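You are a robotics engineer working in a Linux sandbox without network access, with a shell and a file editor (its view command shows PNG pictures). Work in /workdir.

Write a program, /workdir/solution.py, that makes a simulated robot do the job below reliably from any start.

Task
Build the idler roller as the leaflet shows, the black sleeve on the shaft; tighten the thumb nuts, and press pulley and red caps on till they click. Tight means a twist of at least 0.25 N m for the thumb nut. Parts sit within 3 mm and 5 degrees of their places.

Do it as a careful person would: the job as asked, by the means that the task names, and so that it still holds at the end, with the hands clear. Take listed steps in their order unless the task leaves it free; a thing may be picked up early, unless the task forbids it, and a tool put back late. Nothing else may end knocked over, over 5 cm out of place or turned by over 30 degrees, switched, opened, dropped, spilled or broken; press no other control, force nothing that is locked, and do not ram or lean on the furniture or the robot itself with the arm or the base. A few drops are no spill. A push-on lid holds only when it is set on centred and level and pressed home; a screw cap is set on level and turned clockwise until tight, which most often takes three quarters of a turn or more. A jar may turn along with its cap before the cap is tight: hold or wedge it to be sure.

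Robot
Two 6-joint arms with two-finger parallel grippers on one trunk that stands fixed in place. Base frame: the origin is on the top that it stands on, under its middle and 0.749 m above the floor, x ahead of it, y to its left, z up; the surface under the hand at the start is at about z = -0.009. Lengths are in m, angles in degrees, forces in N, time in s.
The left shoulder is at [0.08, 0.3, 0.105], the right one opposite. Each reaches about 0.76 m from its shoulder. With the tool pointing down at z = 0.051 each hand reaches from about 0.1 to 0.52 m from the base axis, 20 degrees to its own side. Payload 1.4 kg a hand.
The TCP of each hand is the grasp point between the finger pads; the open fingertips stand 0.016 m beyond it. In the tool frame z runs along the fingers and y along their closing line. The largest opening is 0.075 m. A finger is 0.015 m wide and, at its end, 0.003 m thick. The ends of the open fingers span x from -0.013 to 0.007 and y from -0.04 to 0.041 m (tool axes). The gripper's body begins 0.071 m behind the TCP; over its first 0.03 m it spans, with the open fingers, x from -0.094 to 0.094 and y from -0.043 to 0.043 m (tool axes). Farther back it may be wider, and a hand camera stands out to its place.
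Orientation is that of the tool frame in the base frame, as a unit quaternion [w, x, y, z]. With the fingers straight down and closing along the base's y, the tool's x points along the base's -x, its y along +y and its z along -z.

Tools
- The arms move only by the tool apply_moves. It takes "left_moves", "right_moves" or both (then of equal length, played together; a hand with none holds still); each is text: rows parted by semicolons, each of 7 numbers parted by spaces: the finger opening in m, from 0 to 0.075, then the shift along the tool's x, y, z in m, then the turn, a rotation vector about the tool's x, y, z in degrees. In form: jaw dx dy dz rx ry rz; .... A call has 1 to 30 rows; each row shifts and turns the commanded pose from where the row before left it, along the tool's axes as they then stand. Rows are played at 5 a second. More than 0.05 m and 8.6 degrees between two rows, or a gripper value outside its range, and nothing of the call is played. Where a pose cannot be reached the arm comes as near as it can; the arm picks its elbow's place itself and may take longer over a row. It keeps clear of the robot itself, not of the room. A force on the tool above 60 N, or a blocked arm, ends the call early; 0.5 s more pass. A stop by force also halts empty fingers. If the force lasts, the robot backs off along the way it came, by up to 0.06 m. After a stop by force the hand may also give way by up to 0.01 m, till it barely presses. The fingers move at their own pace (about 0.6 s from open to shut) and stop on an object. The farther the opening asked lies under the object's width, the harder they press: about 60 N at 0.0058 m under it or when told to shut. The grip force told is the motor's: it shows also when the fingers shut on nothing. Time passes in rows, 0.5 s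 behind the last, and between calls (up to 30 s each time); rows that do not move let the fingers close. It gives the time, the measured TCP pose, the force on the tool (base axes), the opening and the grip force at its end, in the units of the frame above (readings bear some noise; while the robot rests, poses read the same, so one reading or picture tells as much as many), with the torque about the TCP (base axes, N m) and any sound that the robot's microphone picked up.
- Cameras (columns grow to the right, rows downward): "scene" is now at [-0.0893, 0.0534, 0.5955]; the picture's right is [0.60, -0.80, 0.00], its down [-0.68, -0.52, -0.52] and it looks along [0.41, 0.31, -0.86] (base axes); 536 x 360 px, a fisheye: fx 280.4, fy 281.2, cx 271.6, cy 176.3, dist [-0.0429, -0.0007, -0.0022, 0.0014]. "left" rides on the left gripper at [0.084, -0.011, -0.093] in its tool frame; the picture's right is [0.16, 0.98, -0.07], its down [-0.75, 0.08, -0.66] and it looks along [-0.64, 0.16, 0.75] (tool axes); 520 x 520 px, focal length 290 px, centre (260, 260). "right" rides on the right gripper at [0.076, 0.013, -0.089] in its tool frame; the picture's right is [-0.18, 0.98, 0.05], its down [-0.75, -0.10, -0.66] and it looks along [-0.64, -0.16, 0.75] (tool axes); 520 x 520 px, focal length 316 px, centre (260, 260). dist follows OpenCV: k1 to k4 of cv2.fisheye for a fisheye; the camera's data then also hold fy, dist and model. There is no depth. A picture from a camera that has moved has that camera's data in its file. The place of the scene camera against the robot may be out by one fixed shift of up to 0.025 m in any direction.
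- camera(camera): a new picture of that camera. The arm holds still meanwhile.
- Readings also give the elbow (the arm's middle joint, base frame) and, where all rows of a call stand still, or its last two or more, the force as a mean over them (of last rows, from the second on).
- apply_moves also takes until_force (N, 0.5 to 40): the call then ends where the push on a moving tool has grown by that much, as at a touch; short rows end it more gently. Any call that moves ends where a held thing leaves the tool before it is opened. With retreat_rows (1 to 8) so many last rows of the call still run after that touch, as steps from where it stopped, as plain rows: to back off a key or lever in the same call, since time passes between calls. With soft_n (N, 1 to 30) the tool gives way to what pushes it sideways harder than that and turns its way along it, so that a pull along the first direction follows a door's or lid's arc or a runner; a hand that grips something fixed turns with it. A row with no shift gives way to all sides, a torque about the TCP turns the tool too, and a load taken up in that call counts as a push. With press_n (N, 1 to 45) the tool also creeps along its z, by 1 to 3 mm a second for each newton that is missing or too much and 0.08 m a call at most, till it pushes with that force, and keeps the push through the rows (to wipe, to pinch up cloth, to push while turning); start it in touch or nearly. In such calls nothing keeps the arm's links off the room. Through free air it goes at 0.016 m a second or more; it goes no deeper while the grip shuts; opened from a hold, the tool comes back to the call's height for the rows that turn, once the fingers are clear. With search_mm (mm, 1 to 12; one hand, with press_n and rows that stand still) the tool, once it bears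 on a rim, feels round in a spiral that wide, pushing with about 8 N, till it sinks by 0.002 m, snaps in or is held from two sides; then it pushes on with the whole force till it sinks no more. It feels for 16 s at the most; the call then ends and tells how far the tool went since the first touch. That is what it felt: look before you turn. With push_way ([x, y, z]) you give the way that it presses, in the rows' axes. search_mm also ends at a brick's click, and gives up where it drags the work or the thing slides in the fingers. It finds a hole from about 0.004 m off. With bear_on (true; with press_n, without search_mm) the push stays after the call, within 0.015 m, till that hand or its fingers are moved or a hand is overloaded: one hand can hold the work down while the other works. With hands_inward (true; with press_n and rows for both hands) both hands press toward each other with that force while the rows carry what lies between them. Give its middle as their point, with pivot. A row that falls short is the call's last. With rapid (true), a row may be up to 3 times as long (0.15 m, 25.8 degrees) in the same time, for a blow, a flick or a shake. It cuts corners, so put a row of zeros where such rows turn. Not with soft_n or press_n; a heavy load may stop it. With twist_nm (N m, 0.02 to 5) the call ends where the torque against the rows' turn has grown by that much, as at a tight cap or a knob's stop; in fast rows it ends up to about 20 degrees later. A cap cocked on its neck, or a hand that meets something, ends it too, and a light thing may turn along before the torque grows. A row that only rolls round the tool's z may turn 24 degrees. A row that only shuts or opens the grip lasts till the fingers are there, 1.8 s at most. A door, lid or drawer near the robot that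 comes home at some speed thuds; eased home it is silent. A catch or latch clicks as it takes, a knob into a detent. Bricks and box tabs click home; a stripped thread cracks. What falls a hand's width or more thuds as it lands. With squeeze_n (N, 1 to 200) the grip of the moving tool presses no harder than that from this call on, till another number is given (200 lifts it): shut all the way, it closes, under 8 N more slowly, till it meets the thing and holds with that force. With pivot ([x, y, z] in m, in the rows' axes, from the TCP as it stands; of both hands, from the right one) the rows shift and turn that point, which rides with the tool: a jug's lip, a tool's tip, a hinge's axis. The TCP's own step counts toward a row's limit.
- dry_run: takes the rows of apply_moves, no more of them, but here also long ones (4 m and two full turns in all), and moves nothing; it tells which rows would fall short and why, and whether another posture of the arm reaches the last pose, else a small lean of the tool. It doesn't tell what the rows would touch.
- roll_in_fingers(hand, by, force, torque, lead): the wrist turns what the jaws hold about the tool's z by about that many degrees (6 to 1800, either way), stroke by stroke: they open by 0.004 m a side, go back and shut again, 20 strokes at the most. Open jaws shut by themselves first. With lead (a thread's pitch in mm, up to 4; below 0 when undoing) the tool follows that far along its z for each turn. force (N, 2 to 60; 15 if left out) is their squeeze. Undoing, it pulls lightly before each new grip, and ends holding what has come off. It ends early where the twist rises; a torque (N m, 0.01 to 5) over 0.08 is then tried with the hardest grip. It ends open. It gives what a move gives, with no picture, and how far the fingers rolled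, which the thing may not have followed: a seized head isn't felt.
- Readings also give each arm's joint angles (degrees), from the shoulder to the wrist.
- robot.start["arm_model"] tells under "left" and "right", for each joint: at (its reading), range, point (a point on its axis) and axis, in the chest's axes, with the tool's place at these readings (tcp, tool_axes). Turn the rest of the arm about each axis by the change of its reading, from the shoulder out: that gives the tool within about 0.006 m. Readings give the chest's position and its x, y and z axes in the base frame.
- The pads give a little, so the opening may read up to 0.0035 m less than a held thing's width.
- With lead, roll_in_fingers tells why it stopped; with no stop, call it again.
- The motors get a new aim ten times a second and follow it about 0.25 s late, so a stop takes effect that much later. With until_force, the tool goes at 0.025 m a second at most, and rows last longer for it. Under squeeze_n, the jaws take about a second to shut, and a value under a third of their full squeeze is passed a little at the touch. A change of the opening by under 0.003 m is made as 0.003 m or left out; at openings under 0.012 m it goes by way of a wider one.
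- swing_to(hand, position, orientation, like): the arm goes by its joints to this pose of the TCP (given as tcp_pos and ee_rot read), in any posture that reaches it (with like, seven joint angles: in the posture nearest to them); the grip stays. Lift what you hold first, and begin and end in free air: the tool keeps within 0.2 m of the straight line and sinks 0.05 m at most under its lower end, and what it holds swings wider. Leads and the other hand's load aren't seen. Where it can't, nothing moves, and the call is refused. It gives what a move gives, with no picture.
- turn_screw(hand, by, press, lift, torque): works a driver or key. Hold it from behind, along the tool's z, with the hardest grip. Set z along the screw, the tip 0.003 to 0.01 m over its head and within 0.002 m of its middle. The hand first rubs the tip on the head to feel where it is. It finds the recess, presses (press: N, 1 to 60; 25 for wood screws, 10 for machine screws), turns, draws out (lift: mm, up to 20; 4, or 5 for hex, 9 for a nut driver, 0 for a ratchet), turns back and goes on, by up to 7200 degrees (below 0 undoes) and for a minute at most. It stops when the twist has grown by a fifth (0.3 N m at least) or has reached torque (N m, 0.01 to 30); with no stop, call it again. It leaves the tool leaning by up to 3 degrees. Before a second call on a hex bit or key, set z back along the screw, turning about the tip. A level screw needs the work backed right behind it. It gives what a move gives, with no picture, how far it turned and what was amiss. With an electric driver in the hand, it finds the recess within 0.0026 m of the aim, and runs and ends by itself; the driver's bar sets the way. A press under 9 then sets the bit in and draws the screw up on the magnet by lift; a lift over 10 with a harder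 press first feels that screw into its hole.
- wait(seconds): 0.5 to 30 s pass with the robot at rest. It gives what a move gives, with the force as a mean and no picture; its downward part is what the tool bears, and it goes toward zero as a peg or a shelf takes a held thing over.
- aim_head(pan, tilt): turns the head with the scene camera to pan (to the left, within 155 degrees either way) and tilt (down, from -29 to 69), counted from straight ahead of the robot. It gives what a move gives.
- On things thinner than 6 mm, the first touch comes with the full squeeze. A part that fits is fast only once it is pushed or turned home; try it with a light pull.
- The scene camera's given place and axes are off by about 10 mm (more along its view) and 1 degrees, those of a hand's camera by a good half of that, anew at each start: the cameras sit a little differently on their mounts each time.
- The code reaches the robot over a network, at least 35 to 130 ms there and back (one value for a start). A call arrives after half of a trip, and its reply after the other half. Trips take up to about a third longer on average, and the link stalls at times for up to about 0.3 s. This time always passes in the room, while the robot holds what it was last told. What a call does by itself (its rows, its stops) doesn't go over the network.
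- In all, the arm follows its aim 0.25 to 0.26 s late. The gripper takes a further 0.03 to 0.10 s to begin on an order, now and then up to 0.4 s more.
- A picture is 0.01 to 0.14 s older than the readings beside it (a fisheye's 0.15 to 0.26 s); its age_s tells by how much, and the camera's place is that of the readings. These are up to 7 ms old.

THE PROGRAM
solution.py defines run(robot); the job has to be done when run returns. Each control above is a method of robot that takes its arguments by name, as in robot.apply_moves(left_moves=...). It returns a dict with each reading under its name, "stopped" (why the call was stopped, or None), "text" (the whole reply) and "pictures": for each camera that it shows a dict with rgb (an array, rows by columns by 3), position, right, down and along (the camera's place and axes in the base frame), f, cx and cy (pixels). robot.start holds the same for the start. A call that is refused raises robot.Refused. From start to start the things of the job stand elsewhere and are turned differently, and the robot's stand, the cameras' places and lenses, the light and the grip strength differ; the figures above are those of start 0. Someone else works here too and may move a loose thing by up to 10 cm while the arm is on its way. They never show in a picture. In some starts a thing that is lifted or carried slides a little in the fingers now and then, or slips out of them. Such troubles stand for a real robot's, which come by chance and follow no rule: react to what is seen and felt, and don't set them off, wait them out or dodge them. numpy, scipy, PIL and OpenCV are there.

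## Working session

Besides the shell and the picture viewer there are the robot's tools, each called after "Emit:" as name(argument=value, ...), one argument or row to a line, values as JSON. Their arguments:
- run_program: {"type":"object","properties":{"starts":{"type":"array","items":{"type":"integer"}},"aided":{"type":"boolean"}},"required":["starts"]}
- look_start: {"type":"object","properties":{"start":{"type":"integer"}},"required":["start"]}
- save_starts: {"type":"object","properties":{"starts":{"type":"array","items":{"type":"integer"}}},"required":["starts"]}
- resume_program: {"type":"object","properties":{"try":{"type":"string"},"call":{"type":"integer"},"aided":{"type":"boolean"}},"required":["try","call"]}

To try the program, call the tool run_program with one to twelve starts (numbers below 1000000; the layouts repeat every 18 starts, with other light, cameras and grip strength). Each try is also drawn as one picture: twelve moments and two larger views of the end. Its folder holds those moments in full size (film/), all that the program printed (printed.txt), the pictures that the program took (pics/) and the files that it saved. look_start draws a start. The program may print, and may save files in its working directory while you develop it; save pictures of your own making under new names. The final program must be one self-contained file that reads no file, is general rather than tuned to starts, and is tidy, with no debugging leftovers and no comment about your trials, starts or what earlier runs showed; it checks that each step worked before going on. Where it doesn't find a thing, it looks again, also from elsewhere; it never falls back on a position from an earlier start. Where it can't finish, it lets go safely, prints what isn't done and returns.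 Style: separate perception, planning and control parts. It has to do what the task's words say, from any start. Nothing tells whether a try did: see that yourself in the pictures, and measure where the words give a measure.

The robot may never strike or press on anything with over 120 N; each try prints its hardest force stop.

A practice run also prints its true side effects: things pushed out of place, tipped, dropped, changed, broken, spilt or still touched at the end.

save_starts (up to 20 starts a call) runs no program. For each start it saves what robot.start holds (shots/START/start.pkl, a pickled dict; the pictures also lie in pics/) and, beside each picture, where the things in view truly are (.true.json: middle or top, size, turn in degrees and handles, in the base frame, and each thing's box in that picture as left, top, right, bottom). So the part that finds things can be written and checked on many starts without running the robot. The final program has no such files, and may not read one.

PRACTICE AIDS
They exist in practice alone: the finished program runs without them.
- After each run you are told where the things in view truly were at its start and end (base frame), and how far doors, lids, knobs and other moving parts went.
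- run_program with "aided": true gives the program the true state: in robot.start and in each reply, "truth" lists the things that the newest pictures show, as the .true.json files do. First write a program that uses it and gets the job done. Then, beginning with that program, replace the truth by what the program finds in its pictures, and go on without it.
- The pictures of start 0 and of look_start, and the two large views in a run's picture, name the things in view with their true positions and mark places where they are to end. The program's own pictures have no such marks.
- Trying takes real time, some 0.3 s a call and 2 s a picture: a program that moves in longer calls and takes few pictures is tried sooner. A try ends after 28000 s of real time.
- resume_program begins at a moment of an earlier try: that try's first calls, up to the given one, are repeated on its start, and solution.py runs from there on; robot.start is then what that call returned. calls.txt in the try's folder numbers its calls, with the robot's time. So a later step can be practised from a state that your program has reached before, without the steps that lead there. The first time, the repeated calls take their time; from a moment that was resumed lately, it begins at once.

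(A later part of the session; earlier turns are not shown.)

```bash
cd /workdir && cat src/j_*.py
```

```text
# ======================================================================================
# The job: the steps of the leaflet
# ======================================================================================

ENDS = {"right": 1, "left": -1}
HOLLOW_UP, HOLLOW_DOWN = np.array([-Y, -Z, X]).T, np.array([Y, Z, X]).T
SHAFT_BACK, SHAFT_FORWARD, MOUTH_X = -20.0, 5.5, 77.0   # along the bed
SHELLS_END = PEDESTAL_X + SHELL_HALF
SHAFT_LIFT = 10.0                                       # degrees, for the sleeve to pass over the shell
NUT_TRAVEL, PITCH, NUT_OPENING = 8.5, 0.95, 38.0
TIGHT, FIRM = 0.33, 0.44                                # N m as felt, the wrist's friction included
RED_CAP_Z = 54.3
LIKE_THEIR_SEATS = (SHELL, SHAFT, CAP)                  # whose empty seats show many of their edges
ATTEMPTS = 10


class Job(Hands):
    """Builds the roller step by step. A step that fails is begun again from how things are then."""

    def __init__(self, robot):
        super().__init__(robot)
        self.retrying, self.vain_presses = False, 0

    def steps(self):
        yield "finding the bed and the parts", self.prepare
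        for name, end in ENDS.items():
            yield f"the {name} lower shell", functools.partial(self.lay_lower_shell, end)
        yield "the shaft", self.lay_shaft
        yield "the sleeve", self.slide_on_sleeve
        yield "the pulley", self.fit_pulley
        for name, end in ENDS.items():
            yield f"the {name} upper shell", functools.partial(self.lay_upper_shell, end)
        for name, end in ENDS.items():
            yield f"the {name} bearing cap", functools.partial(self.set_on_cap, end)
        for (name, end), (row, across) in itertools.product(ENDS.items(), (("far", 1), ("near", -1))):
            yield f"the {row} {name} thumb nut", functools.partial(self.screw_on_nut, end, across)
        for name, end in ENDS.items():
            yield f"the {name} red cap", functools.partial(self.fit_red_cap, end)

    def persist(self, name, step):
        """Whether a step gets done in a few attempts."""
        for attempt in range(ATTEMPTS):
            self.retrying = attempt > 0
            try:
                if self.retrying:
                    self.free_hands()
                if self.retrying and step != self.prepare:
                    self.check_bed()
                step()
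                self.planner.conclude(worked=True)
                return True
            except (Trouble, ValueError, LookupError) as trouble:
                print(f"Trouble with {name}: {trouble}.")
                self.planner.conclude(worked=False)
        return False

    def stand_clear(self):
        self.free_hands()
        for arm in self.arms.values():
            self.park(arm)

    def place(self, x, y, z, matrix=np.eye(3)):
        return pose(np.array([x, y, z]) * self.belief.scale, matrix)

    def on_axis(self, x, lift=0.0):
        """A place on the shaft's axis, with its right end lifted by some degrees."""
        place = self.place(x, 0, AXIS_Z - 0.3) @ ALONG_X
        return turned(place, Y * -lift, self.place(-SHELLS_END, 0, AXIS_Z)[:3, 3])

    def along(self, place):
        return place[0, 3] / self.belief.scale

    def sitting(self, kind, place):
        """The built-in thing of a kind at about this place, if there is one."""
        return next((thing for thing in self.belief.all(kind) if thing.place is not None and gap(thing.place, place)[0] < 25), None)

    def leave(self, arm, thing, place):
        self.release(arm)
        self.lift(arm, 35)
        self.confirm(arm, thing, place)

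    def found_at(self, kind, place):
        """The part that a failed attempt has left at this place after all, if there is one."""
        lost = Thing(kind, self.bed.pose @ place)
        thing = next((thing for thing in self.belief.all(kind) if norm(thing.middle - lost.middle) < 10), lost)
        if self.retrying and (thing is not lost or self.missing([kind])):
            with contextlib.suppress(Trouble):
                self.confirm(None, thing, place, DOUBTFUL if kind in LIKE_THEIR_SEATS else LIKELY)
                return thing
        return None

    def lay_lower_shell(self, end):
        seat = self.place(end * PEDESTAL_X, 0, AXIS_Z, HOLLOW_UP)
        if self.found_at(SHELL, seat):
            return
        arm, shell, (*_, seat) = self.fetch(SHELL, way_in(seat, Z * 30))
        self.hover(arm, shell, shifted(seat, Z * 7), 5, (1.3, 1.5, 0.6, 2, 2, 2))
        if not self.lower(arm, arm.held[shell].pose, seat, 2.5, self.to_and_fro()):
            raise Trouble("the shell does not go into its seat")
        self.leave(arm, shell, seat)

    def to_and_fro(self):
        return [self.bed.pose[:3, 0] * offset for offset in (1, -1, 1.5, -1.5, 2, -2, 2.5, -2.5, 3, -3)]

    def lay_shaft(self):
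        seat = self.on_axis(SHAFT_BACK)
        if self.found_at(SHAFT, seat):
            return
        for shaft in self.belief.loose([SHAFT]):
            self.inspect(shaft)
        arm, shaft, (*_, seat) = self.fetch(SHAFT, way_in(seat, Z * 45))
        self.hover(arm, shaft, shifted(seat, Z * 4), 8, (1, 1, 1.5, 1, 1, 10))
        arm.glide(self.bed.pose @ shifted(seat, Z * 2) @ inv(arm.held[shaft].pose), 5)
        if not self.lower(arm, arm.held[shaft].pose, seat, 3, []):
            raise Trouble("the shaft does not go down into the shells")
        self.leave(arm, shaft, seat)

    def camera_outward(self, tools):
        """Rates hand poses by whether the camera looks over the held part at the bed."""
        return np.where(tools[:, :3, 0] @ self.bed.pose[:3, 0] > 0, 0, np.inf)

    def behind_head(self, shaft, force, others=()):
        """Puts the left fingertips behind the shaft's head; returns their pose in the tool frame."""
        return self.touch(self.arms["left"], shaft, Z * -SHAFT_HALF * self.belief.scale, self.bed.pose[:3, 0], force,
                          opening=0, doubt=(0.1, 0.1, 7), short=8, others=others, final=self.on_axis(SHAFT_FORWARD))

    def advance_shaft(self, shaft, tips):
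        """Pushes the shaft forward with the left fingertips."""
        left = self.arms["left"]
        start, goal = self.along(self.place_of(left, tips)), SHAFT_FORWARD - SHAFT_HALF
        for x in np.linspace(start, goal, 2 + int(abs(goal - start) / 7))[1:]:
            left.settle(self.bed.pose @ self.place(x, 0, AXIS_Z), (1, 2, 2, 4, 4, 4), tips, tries=3)
        self.belief.mount(shaft, self.on_axis(SHAFT_FORWARD))

    def thread(self, kind, half, later, wish):
        """Holds a part's bore before the end of the shaft, and pushes the shaft into it from behind.

        Returns the part, its pose in the right tool, the later places and the left fingertips' pose in their tool.
        """
        left, right, shaft = self.arms["left"], self.arms["right"], self.belief.all(SHAFT)[0]
        outside = self.on_axis(SHAFT_FORWARD + SHAFT_HALF + half + 5)
        places = [shifted(self.on_axis(MOUTH_X + half), Z * 45), shifted(outside, Z * 35), outside, self.on_axis(MOUTH_X + half)]
        _, thing, (_, over, outside, ready, *later) = self.fetch(kind, places + later, ("right",), wish)
        mouth = pose(Z * -half * self.belief.scale * np.sign(ready[0, 2]))
        self.belief.mount(shaft, self.on_axis(self.along(shaft.place)))
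        for place in (over, shifted(outside, Z * 3)):
            self.see(right, self.bed, thing)
            right.glide(self.bed.pose @ place @ inv(right.held[thing].pose))
        room = X * (SHAFT_FORWARD - SHAFT_BACK)     # which the left hand gives before the right one comes near
        others = [self.belief.joints("right", self.bed.pose @ shifted(place, room) @ inv(right.held[thing].pose)) for place in later]
        tips = self.behind_head(shaft, LIGHT_PUSH, others)
        jutting = max(0, self.along(shaft.place) + SHAFT_HALF + 5 - MOUTH_X)
        right.glide(self.bed.pose @ shifted(ready, X * (jutting + 2)) @ inv(right.held[thing].pose), 5)
        self.align(right, thing, shifted(ready, X * jutting), (0.6, 0.6, 1.5, 2, 2, 8), mouth)
        self.advance_shaft(shaft, tips)
        carried, way = right.held[thing].pose, self.bed.pose[:3, 0]
        for short in np.arange(0, jutting - 2, 6)[::-1]:
            if not right.settle(self.bed.pose @ shifted(ready, X * short) @ mouth, (1, 1, 2.5, 3, 3, 10), carried @ mouth, tries=3):
                break

        def entered():
            return self.along(self.place_of(left, tips)) + 2 * SHAFT_HALF - self.along(self.place_of(right, carried @ mouth)) > 6

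        pushes = [Push(right, carried @ mouth, -way), Push(left, tips, way)]
        if not self.link.wriggle(pushes, 4, spiral(way), entered):
            self.link.relax(left, right)
            right.glide(shifted(right.tool, way * 15), 4)
            raise Trouble(f"the {kind.name} does not go onto the shaft")
        self.link.relax(left, right)
        right.held = {}
        self.belief.mount(thing, self.place_of(right, carried))
        return thing, carried, later, tips

    def slide_on_sleeve(self):
        """Threads the sleeve on, lifts the shaft's end by it and slides it over the right shell to the middle."""
        left, right = self.arms["left"], self.arms["right"]
        start = MOUTH_X + SLEEVE_HALF - 2
        later = [self.on_axis(start, SHAFT_LIFT), self.on_axis(PEDESTAL_X, SHAFT_LIFT), self.on_axis(0, SHAFT_LIFT), self.on_axis(0)]

        def wish(tools):
            return self.camera_outward(tools) + 40 * (tools[:, :3, 2] @ self.bed.pose[:3, 0] + 0.35)**2

        if self.found_at(SLEEVE, later[-1]):
            return
        sleeve, carried, (*_, seat), tips = self.thread(SLEEVE, SLEEVE_HALF, later, wish)
        spin = inv(self.on_axis(0)) @ seat

        def go(x, lift):
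            tool = self.bed.pose @ self.on_axis(x, lift) @ spin @ inv(carried)
            right.nudge(self.belief.joints("right", tool) - right.joints, free=lift == SHAFT_LIFT)

        right.set_jaws(0, squeeze_n=8)
        go(start, 0)
        right.load = SLEEVE.weight + SHAFT.weight / 2
        for lift in np.linspace(0, SHAFT_LIFT, 5)[1:]:
            go(start, lift)
        for x in np.linspace(start, 22, 11)[1:]:
            go(x, SHAFT_LIFT)
        left.glide(shifted(left.tool, self.bed.pose[:3, 0] * (SHAFT_BACK + 3 - SHAFT_FORWARD)))
        for x, lift in ((14, SHAFT_LIFT), (6, SHAFT_LIFT), (-1, SHAFT_LIFT), (-1, 6), (-1, 3.5)):
            go(x, lift)
        right.load = 0
        self.lower(right, carried, seat, 3, self.to_and_fro())
        self.belief.mount(self.belief.all(SHAFT)[0], self.on_axis(SHAFT_BACK))
        left.glide(shifted(left.tool, Z * 10 - self.bed.pose[:3, 0] * 15))
        self.leave(right, sleeve, seat)

    def fit_pulley(self):
        """Sets the pulley on and presses it home. If that is twice in vain, it is the wrong way round."""
        seat = self.on_axis(MOUTH_X + PULLEY_HALF)
        backward = any(thing.pose[:3, 2] @ self.bed.pose[:3, 0] < 0 for thing in self.belief.all(PULLEY))
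        pulley = (not backward and self.found_at(PULLEY, seat)) or self.set_on_pulley(seat)
        self.vain_presses += self.press_pulley(pulley) > 0.85 * HARDEST_PUSH
        if self.vain_presses == 2 and not self.link.clicked:
            self.vain_presses = 0
            self.belief.tie(pulley, PULLEY.reversed(pulley.place), spread(1, 2))
        self.expect_click(pulley)
        self.belief.mount(pulley, self.on_axis(SHAFT_HALF))

    def set_on_pulley(self, seat):
        left, right = self.arms["left"], self.arms["right"]
        self.link.clicked = False
        pulley, carried, (seat,), tips = self.thread(PULLEY, PULLEY_HALF, [seat], self.camera_outward)
        way, short = self.bed.pose[:3, 0], self.place_of(right, carried)[0, 3] - seat[0, 3]
        self.link.ramp({right: Push(right, carried, -way).aim(6, shift=-way * short), left: Push(left, tips, way).aim(6)}, rows=8)
        self.link.relax(left, right)
        self.leave(right, pulley, seat)
        return pulley

    def press_pulley(self, pulley):
        """Presses the pulley on with the right fingertips, against the left ones behind the shaft's head; returns the force."""
        left, right, shaft, way = self.arms["left"], self.arms["right"], self.belief.all(SHAFT)[0], self.bed.pose[:3, 0]
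        self.belief.mount(pulley, self.on_axis(self.along(pulley.place)))
        left_tips = self.behind_head(shaft, HARDEST_PUSH)
        self.advance_shaft(shaft, left_tips)
        right_tips = self.touch(right, pulley, (0, 2, PULLEY_HALF * self.belief.scale), -way, HARDEST_PUSH,
                                opening=20, doubt=(0.1, 0.1, 4))
        force = 0 if self.link.clicked else self.link.press(25, Push(right, right_tips, -way), Push(left, left_tips, way))
        right.glide(shifted(right.tool, way * 15 + Z * 10))
        left.glide(shifted(left.tool, -way * 15 + Z * 10))
        for arm in (left, right):
            self.lift(arm, 40)
        return force

    def expect_click(self, thing):
        if not self.link.clicked:
            raise Trouble(f"the {thing.kind.name} did not click")
        self.link.clicked = False

    def lay_upper_shell(self, end):
        def crosswise(tools):
            return np.where(abs(tools[:, :3, 1] @ self.bed.pose[:3, 0]) < 0.5, 0, np.inf)

        seat = self.place(end * PEDESTAL_X, 0, AXIS_Z, HOLLOW_DOWN)
        if self.found_at(SHELL, seat):
            return
        arm, shell, (*_, seat) = self.fetch(SHELL, way_in(seat, Z * 35), wish=crosswise)
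        for offset in (0.8, 2.2, -0.4, -1.6):
            self.hover(arm, shell, shifted(seat, X * offset + Z * 5), 5, (1, 1.5, 0.5, 1.5, 2, 2))
            if self.lower(arm, arm.held[shell].pose, shifted(seat, Z), 1.5, []):
                break
            arm.sink(-7)
        else:
            raise Trouble("the shell does not go down on the shaft")
        arm.settle(self.bed.pose @ shifted(seat, Z * 1.5), (2, 2, 0.7, 3, 3, 4), arm.held[shell].pose, tries=3)
        self.leave(arm, shell, seat)

    def set_on_cap(self, end):
        def by_an_ear(tools):
            return np.where(abs((inv(self.bed.pose) @ tools @ pose(FINGERTIPS))[:, 1, 3]) > STUD_Y / 2, 0, np.inf)

        seat = self.place(end * PEDESTAL_X, 0, AXIS_Z)
        studs = (STUD_TOP - AXIS_Z) * self.belief.scale
        if self.found_at(CAP, seat):
            return
        arm, cap, (*_, seat) = self.fetch(CAP, way_in(seat, Z * 45), wish=by_an_ear)
        self.hover(arm, cap, shifted(seat, Z * (studs - 1)), 5, (0.5, 0.5, 2.5, 2, 2, 0.8))
        carried = arm.held[cap].pose
        if not self.lower(arm, carried, shifted(seat, Z * (studs - 6)), 3, spiral(Z)):
            raise Trouble("the cap does not go onto the studs")
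        arm.glide(self.bed.pose @ shifted(seat, Z * 5) @ inv(carried), 4)
        if not self.lower(arm, carried, seat, 2, self.to_and_fro()):
            raise Trouble("the cap does not go down on the shell")
        self.leave(arm, cap, seat)

    def best_stroke(self, seat, nut):
        """The arm, the grasp and the row of turns that suit a nut at this seat: a long stroke, and upright."""
        frames, options = way_in(self.bed.pose @ seat, Z * 15), []
        for tilt, arm in itertools.product((0, 10, -10, 20, -20, 30, -30), self.nearest_arms(frames[0][:3, 3])):
            grasp = NUT.grasps[TILTS.index(tilt)]
            turns = self.planner.stroke(arm.side, frames, grasp, NUT_OPENING, [nut])
            options.append((min(len(turns), 26) * (1 - abs(tilt) / 100 - 0.2 * bool(tilt)), arm, grasp, turns))
        return max(options, key=lambda option: option[0])[1:]

    def screw_on_nut(self, end, across):
        """Sets a nut on its stud and turns it down till it is tight."""
        def as_for_turning(tools):
            return np.where(tools[:, 2, :3] @ grasp[2, :3] > 0.992, 0, np.inf)

        seat = self.place(end * PEDESTAL_X, across * STUD_Y, AXIS_Z + EAR)
        start = shifted(seat, Z * NUT_TRAVEL * self.belief.scale)
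        nut, carried = self.found_at(NUT, (seat + start) / 2), None
        arm, grasp, turns = self.best_stroke(seat, nut)
        if len(turns) < 4:
            raise Trouble("no hand can turn a nut there")
        if nut:
            self.travel(arm, self.bed.pose @ shifted(start, Z * 25) @ turns[len(turns) // 2] @ grasp, NUT_OPENING)
            self.measure(arm, nut, (0.2, 0.2, 3), 0.3)
            arm.glide(self.bed.pose @ start @ turns[len(turns) // 2] @ grasp)
        else:
            _, nut, (*_, start) = self.fetch(NUT, way_in(start, Z * 25), (arm.side,), as_for_turning)
            self.hover(arm, nut, shifted(start, Z * 4), 4, (0.5, 0.5, 2, 1.5, 1.5, 30))
            if not self.lower(arm, arm.held[nut].pose, start, 1.5, spiral(Z)):
                raise Trouble("the nut does not go onto its stud")
            carried = arm.held.pop(nut).pose
            self.belief.mount(nut, start)
        tight = self.turn_down(arm, nut, seat, grasp, turns, carried)
        arm.set_jaws(NUT_OPENING)
        self.lift(arm, 30)
        if not tight:
            raise Trouble("the nut does not get tight")
        for yaw in (40, -40, 0):
            if gap(nut.place, seat)[0] < 2:
                return self.belief.mount(nut, seat)
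            picture, arm = self.picture_of(nut.middle, 190, yaw, pitch=30)
            if picture:
                self.measure(arm, nut, (0.2, 0.2, 3), 0.3, picture)
        raise Trouble("the nut does not run down to the cap")

    def turn_down(self, arm, nut, seat, grasp, turns, carried):
        """Whether a nut on its stud gets tight, stroke by stroke: two grips in a row have to feel it so."""
        def height():
            return nut.place[2, 3] - seat[2, 3]

        def spun(some_turns, rise, hold):
            frame = self.bed.pose @ shifted(seat, Z * (height() + rise))
            return [self.belief.joints(arm.side, frame @ each @ hold) for each in some_turns]

        def reached():
            return int(np.argmin([gap(arm.tool, self.bed.pose @ seat @ each @ grasp)[1] for each in turns]))

        stiff, lead = 0, PITCH * TURN_STEP / 360
        for travel in np.arange(0, NUT_TRAVEL + 4, lead * (len(turns) - 1)):
            if carried is not None:
                twist = self.twist(arm, spun(turns[reached():], -2, inv(carried)), self.retrying or travel > 2.5, stiff)
                stiff = 0 if twist < TIGHT / 2 else stiff + (twist > TIGHT)
                self.link.relax(arm)
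                arm.set_jaws(NUT_OPENING)
            if stiff >= 2:
                return True
            if stiff:
                arm.renew_aim()
            self.belief.mount(nut, shifted(seat, Z * max(0, height() - lead * reached())) @ turns[0])
            way_back = spun(turns[reached()::-1], 9, grasp)
            arm.follow(way_back)
            if gap(arm.tool, self.belief.tool(arm.side, way_back[-1]))[0] > 10:
                raise Trouble(f"something is in the {arm.side} hand's way")
            if not (self.measure(arm, nut, (0.2, 0.2, 1), 0.3) or self.measure(arm, nut, (0.4, 0.4, 3), 1, leniency=EXPECTED)):
                raise Trouble("the nut is not seen on its stud")
            arm.settle(nut.pose @ grasp, (1.2, 1.5, 1.5, 2, 2, 10))
            carried = self.grip(arm, nut, grasp, NUT.widths[0])
        return False

    def twist(self, arm, path, may_seat, stiff):
        """Turns the hand along a path, or till the nut is firm or the pads slip on it; returns the greatest twist felt.

        Where the nut may seat, the hand bears down so that the bed stays put, and turns a little at a time.
        """
        aims, twists, done = np.array(arm.aims_along(path)) + arm.lead_for(-Z * LIGHT_PUSH * may_seat), np.zeros(1), 0
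        while done < len(path) and twists[-1] < FIRM and sum(twists > TIGHT) < 3 and sum(twists > TIGHT / 2) < 7:
            rows = 1 if stiff or twists[-1] > TIGHT / 2 else 3 if may_seat else 15
            arm.play(aims[done:done + rows], path[done:done + rows], rest=int(rows == 1))
            twists, done = np.r_[twists, arm.moment[2]], done + rows
        return twists.max()

    def fit_red_cap(self, end):
        seat = self.place(end * PEDESTAL_X, 0, RED_CAP_Z)
        red_cap = self.found_at(RED_CAP, shifted(seat, Z)) or self.set_on_red_cap(seat)
        if not self.link.clicked:
            self.press_red_cap(red_cap)
        self.expect_click(red_cap)

    def set_on_red_cap(self, seat):
        cap = self.sitting(CAP, seat)
        arm, red_cap, (*_, seat) = self.fetch(RED_CAP, way_in(seat, Z * 30))
        self.link.clicked = False
        self.measure(arm, cap, (0.5, 0.5, 0.1), (0.1, 0.1, 1))
        seat = shifted(seat, (cap.place[:3, 3] - seat[:3, 3]) * [1, 1, 0])
        self.hover(arm, red_cap, shifted(seat, Z * 5.5), 4, (0.5, 0.5, 2, 2, 2, 30))
        if not self.lower(arm, arm.held[red_cap].pose, seat, 2.5, spiral(Z)):
            raise Trouble("the red cap does not go onto its nipple")
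        if not self.link.clicked:
            self.link.press(15, Push(arm, arm.held[red_cap].pose, -Z))
        self.leave(arm, red_cap, shifted(seat, Z))
        return red_cap

    def press_red_cap(self, red_cap):
        arm = self.nearest_arms(red_cap.middle)[0]
        self.park(self.arms[OPPOSITE[arm.side]])
        tips = self.touch(arm, red_cap, Z * RED_HEIGHT * self.belief.scale, -Z, HARDEST_PUSH, opening=6, doubt=0.5)
        self.link.press(20, Push(arm, tips, -Z))
        self.lift(arm, 30)


def run(robot):
    job = Job(robot)
    to_do = list(job.steps())
    while to_do and job.persist(*to_do[0]):
        to_do.pop(0)
    job.persist("standing clear", job.stand_clear)
    print("Not done: " + ", ".join(name for name, _ in to_do) + "." if to_do else "The idler roller is built.")
```

```bash
cd /workdir && cat src/f_*.py src/g_*.py
```

```text
# ======================================================================================
# Planning
# ======================================================================================

BODY_BALLS = np.array([(-84, y, -84, 28) for y in (-33, 0, 33)]
                      + [(x, y, -84, 28) for x in (-56, -28, -4) for y in (-33, 33)]
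                      + [(x, y, -95, 24) for x in (15, 45, 78) for y in (-14, 14)]
                      + [(-44, 0, -128, 40), (-44, 0, -166, 44)], float)
# The robot refuses to bring these balls, on the hand as it is read, to the feet of its arms.
GUARD_BALLS = np.array([(x, y * sign, z, radius) for sign in (1, -1)
                        for x, y, z, radius in ((-2, 35, 4, 64), (-5, 43, -51, 71), (-57, 38, -50, 73))], float)
ARM_FEET = np.array([(61, y, 48) for y in (-369, -231, 231, 369)], float)
POLE_RADIUS, ARMS_APART, BODY_MARGIN, LOOK_HEIGHT = 60.0, 20.0, 6.0, 45.0
WIDE_OPEN, GAP_TO_TAKE, GAP_TO_LEAVE, GAP_TO_PUSH = 75.0, 11.0, 8.0, 4.0
LIGHT_PUSH, HARDEST_PUSH = 10, 51
EASY_TILT = 33.0  # of a hand that is down at the table
RESERVE = 4.0   # of reach and room, kept for a part that comes to sit a little off in the fingers
STOPOVER_COST, MOST_STOPOVERS = 4.0, 3
TURN_STEP = 8
PARKED = np.array([0, -10, 22, -12, 0, 0.0])


@functools.lru_cache(maxsize=None)
def hand_balls(opening):
    """Centres and radii of balls that stand for the hand; those on the fingers are mere points."""
    heights = TIP - np.r_[0:30:2.5, 30:79:8]
    finger = np.array([[np.interp(z, rail[::-1, 2], rail[::-1, k]) for k in range(3)] + [0]
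                       for rail in [*FINGER_RAILS, *(FINGER_RAILS[:2] + FINGER_RAILS[:1:-1]) / 2] for z in heights])
    finger[:, 1] += opening / 2
    return np.vstack([finger, finger * [1, -1, 1, 1], BODY_BALLS])


def arm_balls(side, joints):
    """Balls that stand for the arm, from the motor that juts out of its wrist down to its foot."""
    frames = link_frames(side, joints)
    shoulder, elbow, wrist = (frame[:3, 3] for frame in frames[1:4])
    links = ((wrist, elbow), (elbow, shoulder), (shoulder, arm_base(side) * [1, 1, 0]))
    return np.array([[*apply(frames[3], (68, 0, LINKS[4][2])), 34]]
                    + [[*(a + (b - a) * share), 45] for a, b in links for share in (0, 0.2, 0.4, 0.6, 0.8)])


def joint_margin(joints):
    return np.nan_to_num(np.minimum(joints - JOINT_LOW, JOINT_HIGH - joints).min(-1), nan=-90)


def joint_path(waypoints, pace=1.0):
    """Joint angles in steps of about a row, from the first waypoint (left out) through the others."""
    path = []
    for a, b in zip(waypoints, waypoints[1:]):
        count = max(1, int(np.ceil(norm((b - a) / [4.5, 5, 6, 7, 7, 7]) / pace)))
        path += [a + (b - a) * k / count for k in range(1, count + 1)]
    return path


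def eased(kind, frames, grasp, lean):
    """A part's resting poses, each leaning by up to so much where that lets the hand stand more upright."""
    result = []
    for frame in frames:
        along = (frame @ grasp)[:3, 2]
        frame = turned(frame, unit(np.cross(along, -Z)) * np.clip(angle(along, -Z) - EASY_TILT, 0, lean), apply(frame, kind.shape.middle))
        result.append(shifted(frame, -Z * (frame[2, 3] + (kind.shape.points @ frame[2, :3]).min())))
    return np.array(result)


@dataclass
class Errand:
    """A part is to be held at these poses in turn; the wish rates the hand's poses at the last one."""

    stations: list
    sides: tuple = tuple(SIDES)
    wish: Callable = lambda tools: 0


@dataclass
class Leg:
    """Which hand takes which thing how, and where it lays it down if it cannot run the errand itself."""

    thing: Thing
    side: str
    grasp: np.ndarray
    width: float
    stopover: Errand | None


class Planner:
    """Chooses hand poses and ways that keep clear of everything known."""

    def __init__(self, belief, arms):
        self.belief, self.arms = belief, arms
        self.furniture = []     # (shape, pose over the table) of what never moves
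        self.parkings = {}
        self.goals = []         # (side, hand pose) of the routes in this attempt
        self.mishaps = []       # (side, hand pose, awkwardness) of those in attempts that failed

    def conclude(self, worked):
        """Ends an attempt. If it failed, the next one is to use other hand poses, above all for the last ones."""
        blamed = [(side, tool, 1 + 5 * 0.5**age) for age, (side, tool) in enumerate(reversed(self.goals))]
        self.goals, self.mishaps = [], [] if worked else self.mishaps + blamed

    def furnish(self, furniture):
        self.furniture = furniture
        self.parkings = {side: self.parking(side) for side in SIDES}

    def fixed_solids(self):
        return [(shape, shifted(frame, Z * self.belief.table)) for shape, frame in self.furniture]

    def room(self, balls, ignored=()):
        """The distance of each ball from all that stands on the table, where that is small."""
        points, radii = balls[..., :3], balls[..., 3]
        distance = norm(points[..., :2]) - POLE_RADIUS
        for shape, frame in [thing.solid for thing in self.belief.things if thing not in ignored] + self.fixed_solids():
            local = apply(inv(frame), points)
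            near = norm(local - np.clip(local, shape.low, shape.high)) < radii + 30
            if near.any():
                distance[near] = np.minimum(distance[near], shape.distance(local[near]))
        return distance - radii

    def placed(self, side, joints, balls):
        """Balls that ride on the hand, followed by those of the arm, in the base frame."""
        return np.vstack([np.c_[apply(self.belief.tool(side, joints), balls[:, :3]), balls[:, 3]],
                          arm_balls(side, joints + self.belief.values[side, "offsets"])])

    def clearance(self, side, joints, opening, held={}, ignored=(), others=None):
        """Least distance from anything else, for each of a list of joint angles and the opening at each.

        The other arm counts where it stands, or else at each of the joint angles in others.
        """
        loads = [apply(grip.pose, thing.kind.shape.points) for thing, grip in held.items()]
        loads = [np.pad(points[::len(points) // 50 + 1], ((0, 0), (0, 1))) for points in loads]
        balls = np.array([self.placed(side, each, np.vstack([hand_balls(round(width)), *loads]))[:-7]
                          for each, width in zip(joints, np.broadcast_to(opening, len(joints)))])
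        distance = np.minimum(self.room(balls, [*held, *ignored]) - BODY_MARGIN * (balls[..., 3] > 0),
                              balls[..., 2] - balls[..., 3] - self.belief.table)
        other = self.arms[OPPOSITE[side]]
        hand = np.vstack([hand_balls(round(other.width))[:-len(BODY_BALLS):5] + [0, 0, 0, 6], BODY_BALLS])
        for each in [other.joints] if others is None else others:
            theirs = self.placed(other.side, each, hand)
            apart = (cdist(balls[..., :3].reshape(-1, 3), theirs[:, :3]) - theirs[:, 3]).min(1)
            distance = np.minimum(distance, apart.reshape(distance.shape) - balls[..., 3] - ARMS_APART)
        guarded = [cdist(ARM_FEET, apply(forward(side, each), GUARD_BALLS[:, :3])) - GUARD_BALLS[:, 3] for each in joints]
        return np.minimum(distance.min(1), np.min(guarded, (1, 2)))

    def strain(self, side, tools, reserve=RESERVE):
        """How awkward each hand pose is for the arm; infinite where it cannot be reached."""
        joints = self.belief.rough_joints(side, tools)
        margin = joint_margin(joints)
        body = tools[..., :3, :3] @ BODY_BALLS[:, :3].T + tools[..., :3, 3:]
        from_base = np.linalg.norm(body[..., :2, :] - arm_base(side)[:2, None], axis=-2).min(-1)
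        strain = ((np.maximum(12 - margin, 0) / 5)**2 + (np.maximum(170 - from_base, 0) / 25)**2
                  + (np.maximum(-45 - joints[..., 2], 0) / 8)**2 + (joints[..., 5] / 200)**2
                  + 6 * (1 + tools[..., 2, 2]))
        above = (body[..., 2, :] - BODY_BALLS[:, 3]).min(-1) - self.belief.table
        spare = np.min([margin, (from_base - 105) / 3, (joints[..., 2] + 70) / 2.5, above + 2], 0)
        return np.where(spare > reserve, strain, np.inf)

    def misgivings(self, side, tools):
        """How awkward hand poses count for being like those of attempts that failed."""
        def unlikeness(tool):
            return (norm(tools[:, :3, 3] - tool[:3, 3]) / 40)**2 + 3 * np.sum((tools - tool)[:, :3, :3]**2, (1, 2))

        return sum(cost * np.exp(-unlikeness(tool)) for whose, tool, cost in self.mishaps if whose == side)

    def choose(self, side, ways, opening, ignored=(), extra=0, others=(), tries=60, reserve=RESERVE):
        """The cost and index of the best of some ways, each a row of hand poses.

        The other arm counts at each of the joint angles in others, or else as parked.
        """
        ways, others, best = np.array(ways), others or [self.parkings[OPPOSITE[side]]], (np.inf, None)
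        strains = self.strain(side, ways, reserve)
        costs = (strains.mean(1) + strains.max(1)) / 2 + self.misgivings(side, ways[:, 0]) + extra
        for index in np.argsort(costs)[:tries]:
            if costs[index] >= best[0]:
                break
            joints = [self.belief.joints(side, tool) for tool in ways[index]]
            clearance = self.clearance(side, joints, opening, ignored=ignored, others=others).min()
            if clearance > reserve - 5:
                best = min(best, (costs[index] + max(4 - clearance, 0)**2 / 4, index), key=lambda each: each[0])
        return best

    def reach(self, side, thing, errand, grasp, width, gap_at_end, reserve):
        """The cost of an errand by this grasp, and the best of the turns that leave the thing looking the same."""
        if side not in errand.sides:
            return np.inf, None
        turns = np.array(thing.kind.symmetries)
        ways = np.array(errand.stations) @ turns[:, None] @ grasp
        openings = [width] * (len(errand.stations) - 1) + [width + gap_at_end]
        cost, index = self.choose(side, ways, openings, [thing], errand.wish(ways[:, -1]), tries=16, reserve=reserve)
        return cost, None if index is None else turns[index]

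    def stopovers(self, kind, holds):
        """Where a part can lie on the free table between the arms.

        Returns the poses, the strain of taking it from there by each hold, and for each
        hold the pose in which to let it go and the strain of that.
        """
        def least_strain(side, frames, grasp, width):
            balls, tools = hand_balls(round(width + GAP_TO_TAKE)), frames @ grasp
            clear = (tools[:, 2, :3] @ balls[:, :3].T + tools[:, 2, 3:] - balls[:, 3]).min(1) > 0
            strains = np.full((len(floors), len(frames)), np.inf)
            strains[:, clear] = self.strain(side, floors[:, None] @ tools[clear])
            return floors @ frames[strains.argmin(1)], strains.min(1) + cramped + 5 * (rank >= kind.usual)

        spots = np.array([(x, y, self.belief.table) for x in range(120, 481, 30) for y in range(-150, 151, 30)])
        room = self.room(np.c_[spots + Z * 5, np.full(len(spots), kind.shape.radius + 20)])
        remote = norm((spots[:, :2] - [200, 0]) * [0.4, 1]) - 4 * np.minimum(room, 25) + 1000 * (room < 0)
        floors = np.array([pose(spot, rot(Z * yaw)) for spot in spots[np.argsort(remote)[:12]] for yaw in range(0, 360, 20)])
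        rows, cramped = [], (np.maximum(200 - cdist(floors[:, :2, 3], ARM_FEET[:, :2]).min(1), 0) / 50)**2
        for rank, (rest, lean) in enumerate(zip(kind.rests, kind.leans)):
            lying = kind.lying(rest, 0, np.zeros(3)) @ np.array(kind.symmetries)
            _, taking = zip(*(least_strain(side, lying, grasp, width) for side, grasp, width in holds))
            leaning, leaving = zip(*(least_strain(side, eased(kind, lying, grasp, lean), grasp, width) for side, grasp, width in holds))
            rows.append((floors @ lying[0], *(np.stack(columns, 1) for columns in (taking, leaning, leaving))))
        return [np.concatenate(column) for column in zip(*rows)]

    def first_leg(self, things, errand, stopover_cost, reserve=RESERVE):
        """How the cheapest way, if there is any, begins to run an errand with one of these like things."""
        kind = things[0].kind
        holds = [(side, grasp, width) for side in SIDES for grasp, width in zip(kind.grasps, kind.widths)]
        awkward = np.tile(kind.awkward, len(SIDES))

        def holding(thing, frame, hold):
            side, grasp, width = holds[hold]
            frame = shifted(frame, Z * max(0, self.belief.table - apply(frame, kind.shape.points)[:, 2].min()))
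            return self.reach(side, thing, Errand(way_in(frame, Z * LOOK_HEIGHT)), grasp, width, GAP_TO_TAKE, reserve)

        ending = awkward + [self.reach(side, things[0], errand, grasp, width, GAP_TO_LEAVE, reserve)[0] for side, grasp, width in holds]
        starting = np.array([[holding(thing, thing.pose, hold)[0] for hold in range(len(holds))] for thing in things])
        lying, taking, leaning, leaving = self.stopovers(kind, holds)
        for _ in range(300):
            to_go = ending
            for _ in range(MOST_STOPOVERS):
                onward = taking + to_go
                through = awkward + leaving + stopover_cost + onward.min(1, keepdims=True)
                to_go = np.minimum(ending, through.min(0))
            which, hold = np.unravel_index(np.argmin(starting + to_go), starting.shape)
            if not np.isfinite(starting[which, hold] + to_go[hold]):
                break
            thing, stop, direct = things[which], through[:, hold].argmin(), ending[hold] <= to_go[hold]
            if not direct and holding(thing, leaning[stop, hold], hold)[1] is None:
                leaving[stop, hold] = np.inf
            elif not direct and holding(thing, lying[stop], onward[stop].argmin())[1] is None:
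                taking[stop, onward[stop].argmin()] = np.inf
            else:
                thing.pose = thing.pose @ holding(thing, thing.pose, hold)[1]
                return Leg(thing, *holds[hold], None if direct else Errand(way_in(leaning[stop, hold], Z * 25)))
        return self.first_leg(things, errand, stopover_cost, 1) if reserve > 1 else None

    def view(self, side, mount, point, distance, yaw=0, pitch=15):
        """A hand pose whose camera sees the point in front of the fingers; yaw is from the arm's own."""
        outward = bearing(point - arm_base(side))
        tools, extra = [], []
        for tilt, spin, ahead, share in itertools.product(range(0, 61, 5), range(-100, 101, 20), (22, 30), (1, 0.85, 1.2)):
            seen = mount[:3, 3] + rot(Y * -ahead) @ Z * distance * share
            tools.append(pose(point, rot(Z * outward) @ rot(Y * -tilt) @ rot(Z * spin) @ DOWN) @ pose(-seen))
            extra.append(((tilt - pitch) / 15)**2 + ((spin - yaw) / 30)**2 + (ahead > 22) + (share != 1))
        low = np.array(tools)[:, 2, 3] < point[2] + 0.25 * distance
< truncated lines 257-309 >
....diff([forward(arm.side, each)[:3, 3] for each in [start, *path]], axis=0)))
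            wanted = np.minimum(np.minimum(at_start - 2 + 0.1 * gone, at_goal - 2 + 0.1 * (gone[-1] - gone)), margin)
            return np.max(wanted - self.clearance(arm.side, path, opening, arm.held))

        def ways():
            yield []
            for lift in (4, 8, 13, 20, 30):
                yield [each - [0, lift, 0, 0, 0, 0] for each in (start, goal)]
            random = np.random.default_rng(0)
            for _ in range(40):
                a, b = (each - [0, random.uniform(0, 20), random.uniform(-3, 8), 0, 0, 0] for each in (start, goal))
                a[0], b[0] = [a[0], b[0]] + np.clip(b[0] - a[0], -24, 24) * random.choice([0, 0, 0.25, 0.5], 2) * [1, -1]
                drawn_in = random.uniform(0, 1) * np.array([0, 1, 1, 1, 1, 0])
                yield [a, a + (PARKED - a) * drawn_in, b + (PARKED - b) * drawn_in, b]

        tried = []
        for vias in ways():
            tried.append((shortfall(vias), vias))
            if tried[-1][0] <= 0:
                break
        worst, vias = min(tried, key=lambda each: each[0])
        if worst > 10:
            raise NoWay(f"no free way for the {arm.side} arm")
        return joint_path([start, *vias, goal])


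# ======================================================================================
# Control
# ======================================================================================

READING_SIGNS = {"left": (-1, 1, 1, 1, 1, 1), "right": (1, 1, 1, 1, -1, -1)}
FRICTION = np.array([0.42, 0.24, 0.25, 0.66, 0.73, 0.76])   # by which a joint trails its aim,
GRIND = np.array([0, 0.122, 0.132, 0.32, 0.6, 0])           # and more for each N m that it bears
DROOP = np.array([0, 0.03, 0.05, 0.12, 0.45, 0])            # for each N m of the arm's own weight
BACKLASH = np.array([0.2, 0.04, 0.01, 0.05, 0.14, 0.15])
SHOULDER = np.eye(6)[1]
BUCKLING_FORCE = 70.0                                       # at which the wrist would give way sideways
SCATTER = np.array([0.13, 0.19, 0.22, 0.19, 0.13, 0.19])   # of where a joint comes to rest


class Arm:
    """One arm, steered joint by joint: each aim leads its joint by what friction holds it back."""

    def __init__(self, link, side, belief):
        self.link, self.side, self.belief = link, side, belief
        self.held = {}                  # thing -> its fit in the tool frame
        self.slack = np.zeros(6)        # where each joint stands in its backlash, from -1 to 1
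        self.load = 0.0                 # N, borne while the fingers grip
        self.friction = np.zeros(6)     # what a joint is found to trail more than usual,
        self.bias = np.zeros(6)         # and more going forward but less going back
        self.motors = self.motor_angles(link.robot.start)
        self.read(link.robot.start)
        self.aim, self.opening = self.motors, WIDE_OPEN

    @property
    def joints(self):
        return self.motors - BACKLASH * self.slack

    @property
    def tool(self):
        return self.belief.tool(self.side, self.joints)

    def burden(self, joints):
        """How far friction holds each joint back, and how far weight pulls it off its aim."""
        load = self.load * (self.opening == 0 and self.width > 3)
        own, extra = weight_torques(self.side, joints), -load * self.belief.levers(self.side, joints, forward(self.side, joints)[:3, 3])[2]
        return FRICTION + self.friction + GRIND * abs(own + extra), DROOP * own + extra / STIFFNESS

    def trail(self, joints, way):
        friction, droop = self.burden(joints)
        return friction + way * (self.bias - droop)

    def motor_angles(self, reply):
        """The joint readings, made finer with the tool's reading."""
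        angles = np.array(reply[f"{self.side}_joint angles"])[[0, 1, 3, 4, 5, 6]]
        angles = (angles - [0, 0, 90, 90, 90, 0]) * READING_SIGNS[self.side]
        told = pose(np.array(reply[f"{self.side}_tcp_pos"]) * 1000,
                    Rotation.from_quat(np.roll(reply[f"{self.side}_ee_rot"], -1)).as_matrix())
        slopes = jacobian(self.side, angles, told[:3, 3])
        weighted = slopes.T @ np.linalg.inv(spread(0.1, 0.06))
        return angles + np.linalg.solve(weighted @ slopes + np.eye(6) / 0.03**2,
                                        weighted @ difference(told, forward(self.side, angles)))

    def read(self, reply, path=()):
        """Takes in the readings after a move along about this path."""
        motors = self.motor_angles(reply)
        steps = np.diff([self.joints, *(path if len(path) > 1 else [self.joints])], axis=0)
        shares = (abs(steps) + 1e-6) / (abs(steps) + 1e-6).sum(0)
        steps = steps + (motors - self.motors - steps.sum(0)) * shares
        for step in steps:
            self.slack = np.clip(self.slack + step / BACKLASH, -1, 1)
        self.belief.arm_moved(self.side, abs(steps).sum(0))
        self.motors = motors
        self.width = reply[f"{self.side}_gripper_width"] * 1000
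        self.moment = np.array(reply[f"{self.side}_moment"])

    def renew_aim(self):
        """In free air: tells the robot the aim outright, as stops and long rows of steps leave it a little off."""
        self.aim = np.clip(self.aim, JOINT_LOW + 2, JOINT_HIGH - 2)
        tool = forward(self.side, self.aim)
        self.link.call("swing_to", {self: ()}, hand=self.side, position=(tool[:3, 3] / 1000).tolist(),
                       orientation=np.roll(Rotation.from_matrix(tool[:3, :3]).as_quat(), 1).tolist())

    def rows_to(self, aim):
        aim = np.clip(aim, JOINT_LOW, JOINT_HIGH)
        step = inv(forward(self.side, self.aim)) @ forward(self.side, aim)
        if norm(step[:3, 3]) > 48 or norm(rotvec(step)) > 8.4 or abs(aim - self.aim).max() > 15:
            return self.rows_to((self.aim + aim) / 2) + self.rows_to(aim)
        self.aim = aim
        return [" ".join(f"{value:.6f}" for value in (self.opening / 1000, *step[:3, 3] / 1000, *rotvec(step)))]

    def aims_along(self, path):
        at, lead, aims = self.joints, self.aim - self.joints, []
        for joints in path:
            moving, way = abs(joints - at) > 0.08, np.sign(joints - at)
            lead = np.where(moving, way * (self.trail(joints, way) + BACKLASH), lead)
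            at = np.where(moving, joints, at)
            aims.append(at + lead)
        return aims

    def play(self, aims, path=(), rest=2, **options):
        self.link.play({self: aims}, rest, {self: path}, **options)

    def follow(self, path, rest=2):
        self.play(self.aims_along(path), path, rest)

    def glide(self, tool, step=10.0):
        """Moves the hand on a straight line."""
        self.follow([self.belief.joints(self.side, each) for each in line(self.tool, tool, step)])

    def sink(self, depth):
        """Lowers the hand by the shoulder alone, so that the other joints add no scatter."""
        step = SHOULDER * depth / -jacobian(self.side, self.joints, self.tool[:3, 3])[2, 1]
        self.follow(joint_path([self.joints, self.joints + step], 0.1 if depth > 0 else 0.4))

    def raised(self, frame, height):
        """The pose from which a carried pose sinks by this height to the frame."""
        shoulder = link_frames(self.side, self.joints + self.belief.values[self.side, "offsets"])[1]
        axis, pivot = shoulder[:3, 1], shoulder[:3, 3]
        return turned(frame, axis * np.degrees(height / np.cross(axis, frame[:3, 3] - pivot)[2]), pivot)

    def levers(self, carried=np.eye(4)):
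        return self.belief.levers(self.side, self.joints, (self.tool @ carried)[:3, 3])

    def lead_for(self, force):
        """How far the aims have to lead the joints for the hand to give this force."""
        return force @ self.levers() / STIFFNESS

    def set_jaws(self, opening, **options):
        rows = 2 + int(abs(opening - self.width) / 25)
        self.opening = float(np.clip(opening, 0, WIDE_OPEN))
        self.play([self.aim], rest=rows, **options)

    def misfit(self, goal, tolerances, carried):
        """The error of a pose that the hand carries, and the joints' effect on it, in tolerances."""
        frame = self.tool @ carried
        weights = np.kron(np.eye(2), goal[:3, :3].T) / np.array(tolerances)[:, None]
        true_joints = self.joints + self.belief.joint_errors(self.side, self.joints)
        return weights @ difference(goal, frame), weights @ jacobian(self.side, true_joints, frame[:3, 3])

    def settle(self, goal, tolerances, carried=np.eye(4), tries=8):
        """Nudges as few joints as will do, till the carried pose is at the goal (tolerances in its axes)."""
        for _ in range(tries):
            error, slopes = self.misfit(goal, tolerances, carried)
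            if norm(error) < 1:
                return True
            self.nudge(best_nudge(error, slopes), free=True)
        return norm(self.misfit(goal, tolerances, carried)[0]) < 1

    def nudge(self, step, free=False):
        way, before = np.sign(step), self.motors
        trail, ahead = self.trail(self.joints, way), way * (self.aim - self.motors)
        lead = np.maximum(trail, (trail + 2 * ahead) / 3)
        self.play([np.where(way == 0, self.aim, self.joints + step + way * (lead + BACKLASH))])
        went = way * (self.motors - before) > 0.05
        trailing = np.clip(way * (self.aim - self.motors) - trail, -0.4, 0.4)
        if free:
            self.friction = np.clip(self.friction + 0.06 * went * trailing, -0.18, 0.25)
            self.bias = np.clip(self.bias + 0.2 * went * trailing * way, -0.6, 0.6)


def best_nudge(error, slopes):
    """The joint steps that leave the least error to be expected, as each moved joint adds its scatter."""
    options = []
    for chosen in list(itertools.product((0, 1), repeat=6))[1:]:
        used = slopes * chosen
        step = np.linalg.solve(used.T @ used + 0.02 * np.eye(6), used.T @ error)
        left = error - used @ step
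        options.append((left @ left + 0.02 * step @ step + 0.4 * np.sum((used * SCATTER)**2), step))
    useful = [option for option in options if norm(error - slopes @ option[1]) < max(0.8, 0.5 * norm(error))]
    return min(useful or options, key=lambda option: option[0])[1]


class Push:
    """A hand that stands in touch at a pose which it carries, and pushes as the aims lead its joints."""

    def __init__(self, arm, carried, way):
        self.arm, self.tool, self.carried, self.way = arm, arm.tool, carried, way
        self.levers = arm.levers(carried)
        self.steering = np.zeros(3)     # force that keeps the hand from drifting

    @property
    def gone(self):
        return ((self.arm.tool - self.tool) @ self.carried)[:3, 3]

    @property
    def drift(self):
        return self.gone - self.way * (self.gone @ self.way)

    def aim(self, force, aside=0, shift=0):
        """The aim for a force along the way and another aside, with the hand shifted from where it began."""
        force = self.way * force + aside + self.steering
        joints = self.arm.belief.joints(self.arm.side, shifted(self.tool, shift))
        friction, droop = self.arm.burden(joints)
        return joints + force @ self.levers / STIFFNESS + SHOULDER * friction * np.clip(-force[2] / 2.5, -1, 1) - droop

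    def steer(self, shift, force):
        """Adds the force that shifts the hand by this much; the harder it pushes, the more easily it gives."""
        compliance = np.radians(self.levers / STIFFNESS) @ self.levers.T * 1000
        self.steering = self.steering + np.linalg.solve(compliance, shift) * (1 - force / BUCKLING_FORCE)


class Link:
    """The way to the robot: it plays the arms' aims, keeps their readings fresh and listens for a click."""

    def __init__(self, robot, belief):
        self.robot, self.clicked = robot, False
        self.arms = {side: Arm(self, side, belief) for side in SIDES}

    def call(self, name, paths, **arguments):
        """Makes a call that moves some arms along about these paths."""
        try:
            reply = getattr(self.robot, name)(**arguments)
            problem = reply["stopped"] or ("out of reach" in reply["text"] and "a pose was out of reach")
        except self.robot.Refused as refusal:
            reply, problem = self.robot.wait(seconds=0.5), str(refusal)
        self.clicked |= bool(re.search("heard:.*(snap|click)", reply["text"]))
        for arm in self.arms.values():
            arm.read(reply, () if problem else paths.get(arm, ()))
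        if problem:
            for arm in paths:
                arm.aim = arm.motors
            raise Trouble(problem)

    def play(self, aims, rest=2, paths={}, **options):
        """Plays the aims of one arm or both, then rests for some rows."""
        rows = {arm: [row for aim in aims[arm] for row in arm.rows_to(aim)] for arm in aims}
        count = max(map(len, rows.values())) + rest
        for arm in rows:
            rows[arm] += arm.rows_to(arm.aim) * (count - len(rows[arm]))
        for first in range(0, count, 30):
            moves = {f"{arm.side}_moves": ";".join(rows[arm][first:first + 30]) for arm in rows}
            self.call("apply_moves", {arm: paths.get(arm, ())[first:first + 30] for arm in rows}, **moves, **options)

    def ramp(self, aims, rows=4):
        self.play({arm: np.linspace(arm.aim, aim, rows + 1)[1:] for arm, aim in aims.items()})

    def relax(self, *arms):
        """Takes the push off hands that stand in touch."""
        self.play({arm: [arm.motors - arm.burden(arm.joints)[1]] for arm in arms}, rest=0)

    def wriggle(self, pushes, force, offsets, done):
        """Keeps pushing while the first hand feels its way from offset to offset, till something is done."""
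        feeler, drag = pushes[0], 1.2
        if not done():
            self.ramp({push.arm: push.aim(force) for push in pushes})
        for offset in offsets:
            if done():
                return True
            way = unit(offset - feeler.drift)
            self.ramp({feeler.arm: feeler.aim(force, way * drag, offset)}, rows=3)
            drag = np.clip(drag + 0.2 * (offset - feeler.drift) @ way, 0.5, 4)
        return done()

    def press(self, travel, push, *backing):
        """Pushes ever harder till a click is heard or a hand slips or is stopped, then eases off; returns the greatest force.

        A backing hand stands its ground.
        """
        pushes = (push, *backing)
        with contextlib.suppress(Trouble):
            for force in range(3, HARDEST_PUSH + 1, 3):
                self.ramp({each.arm: each.aim(force, shift=each.way * 3) for each in pushes}, rows=2)
                if self.clicked or push.gone @ push.way > travel or max(norm(each.drift) for each in pushes) > 8:
                    break
                push.steer(-push.drift, force)
                for each in backing:
                    each.steer(each.way * (2 + force / 15) - each.gone, force)
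        self.ramp({each.arm: each.aim(0, -each.steering) for each in pushes}, rows=10)
        return force
```

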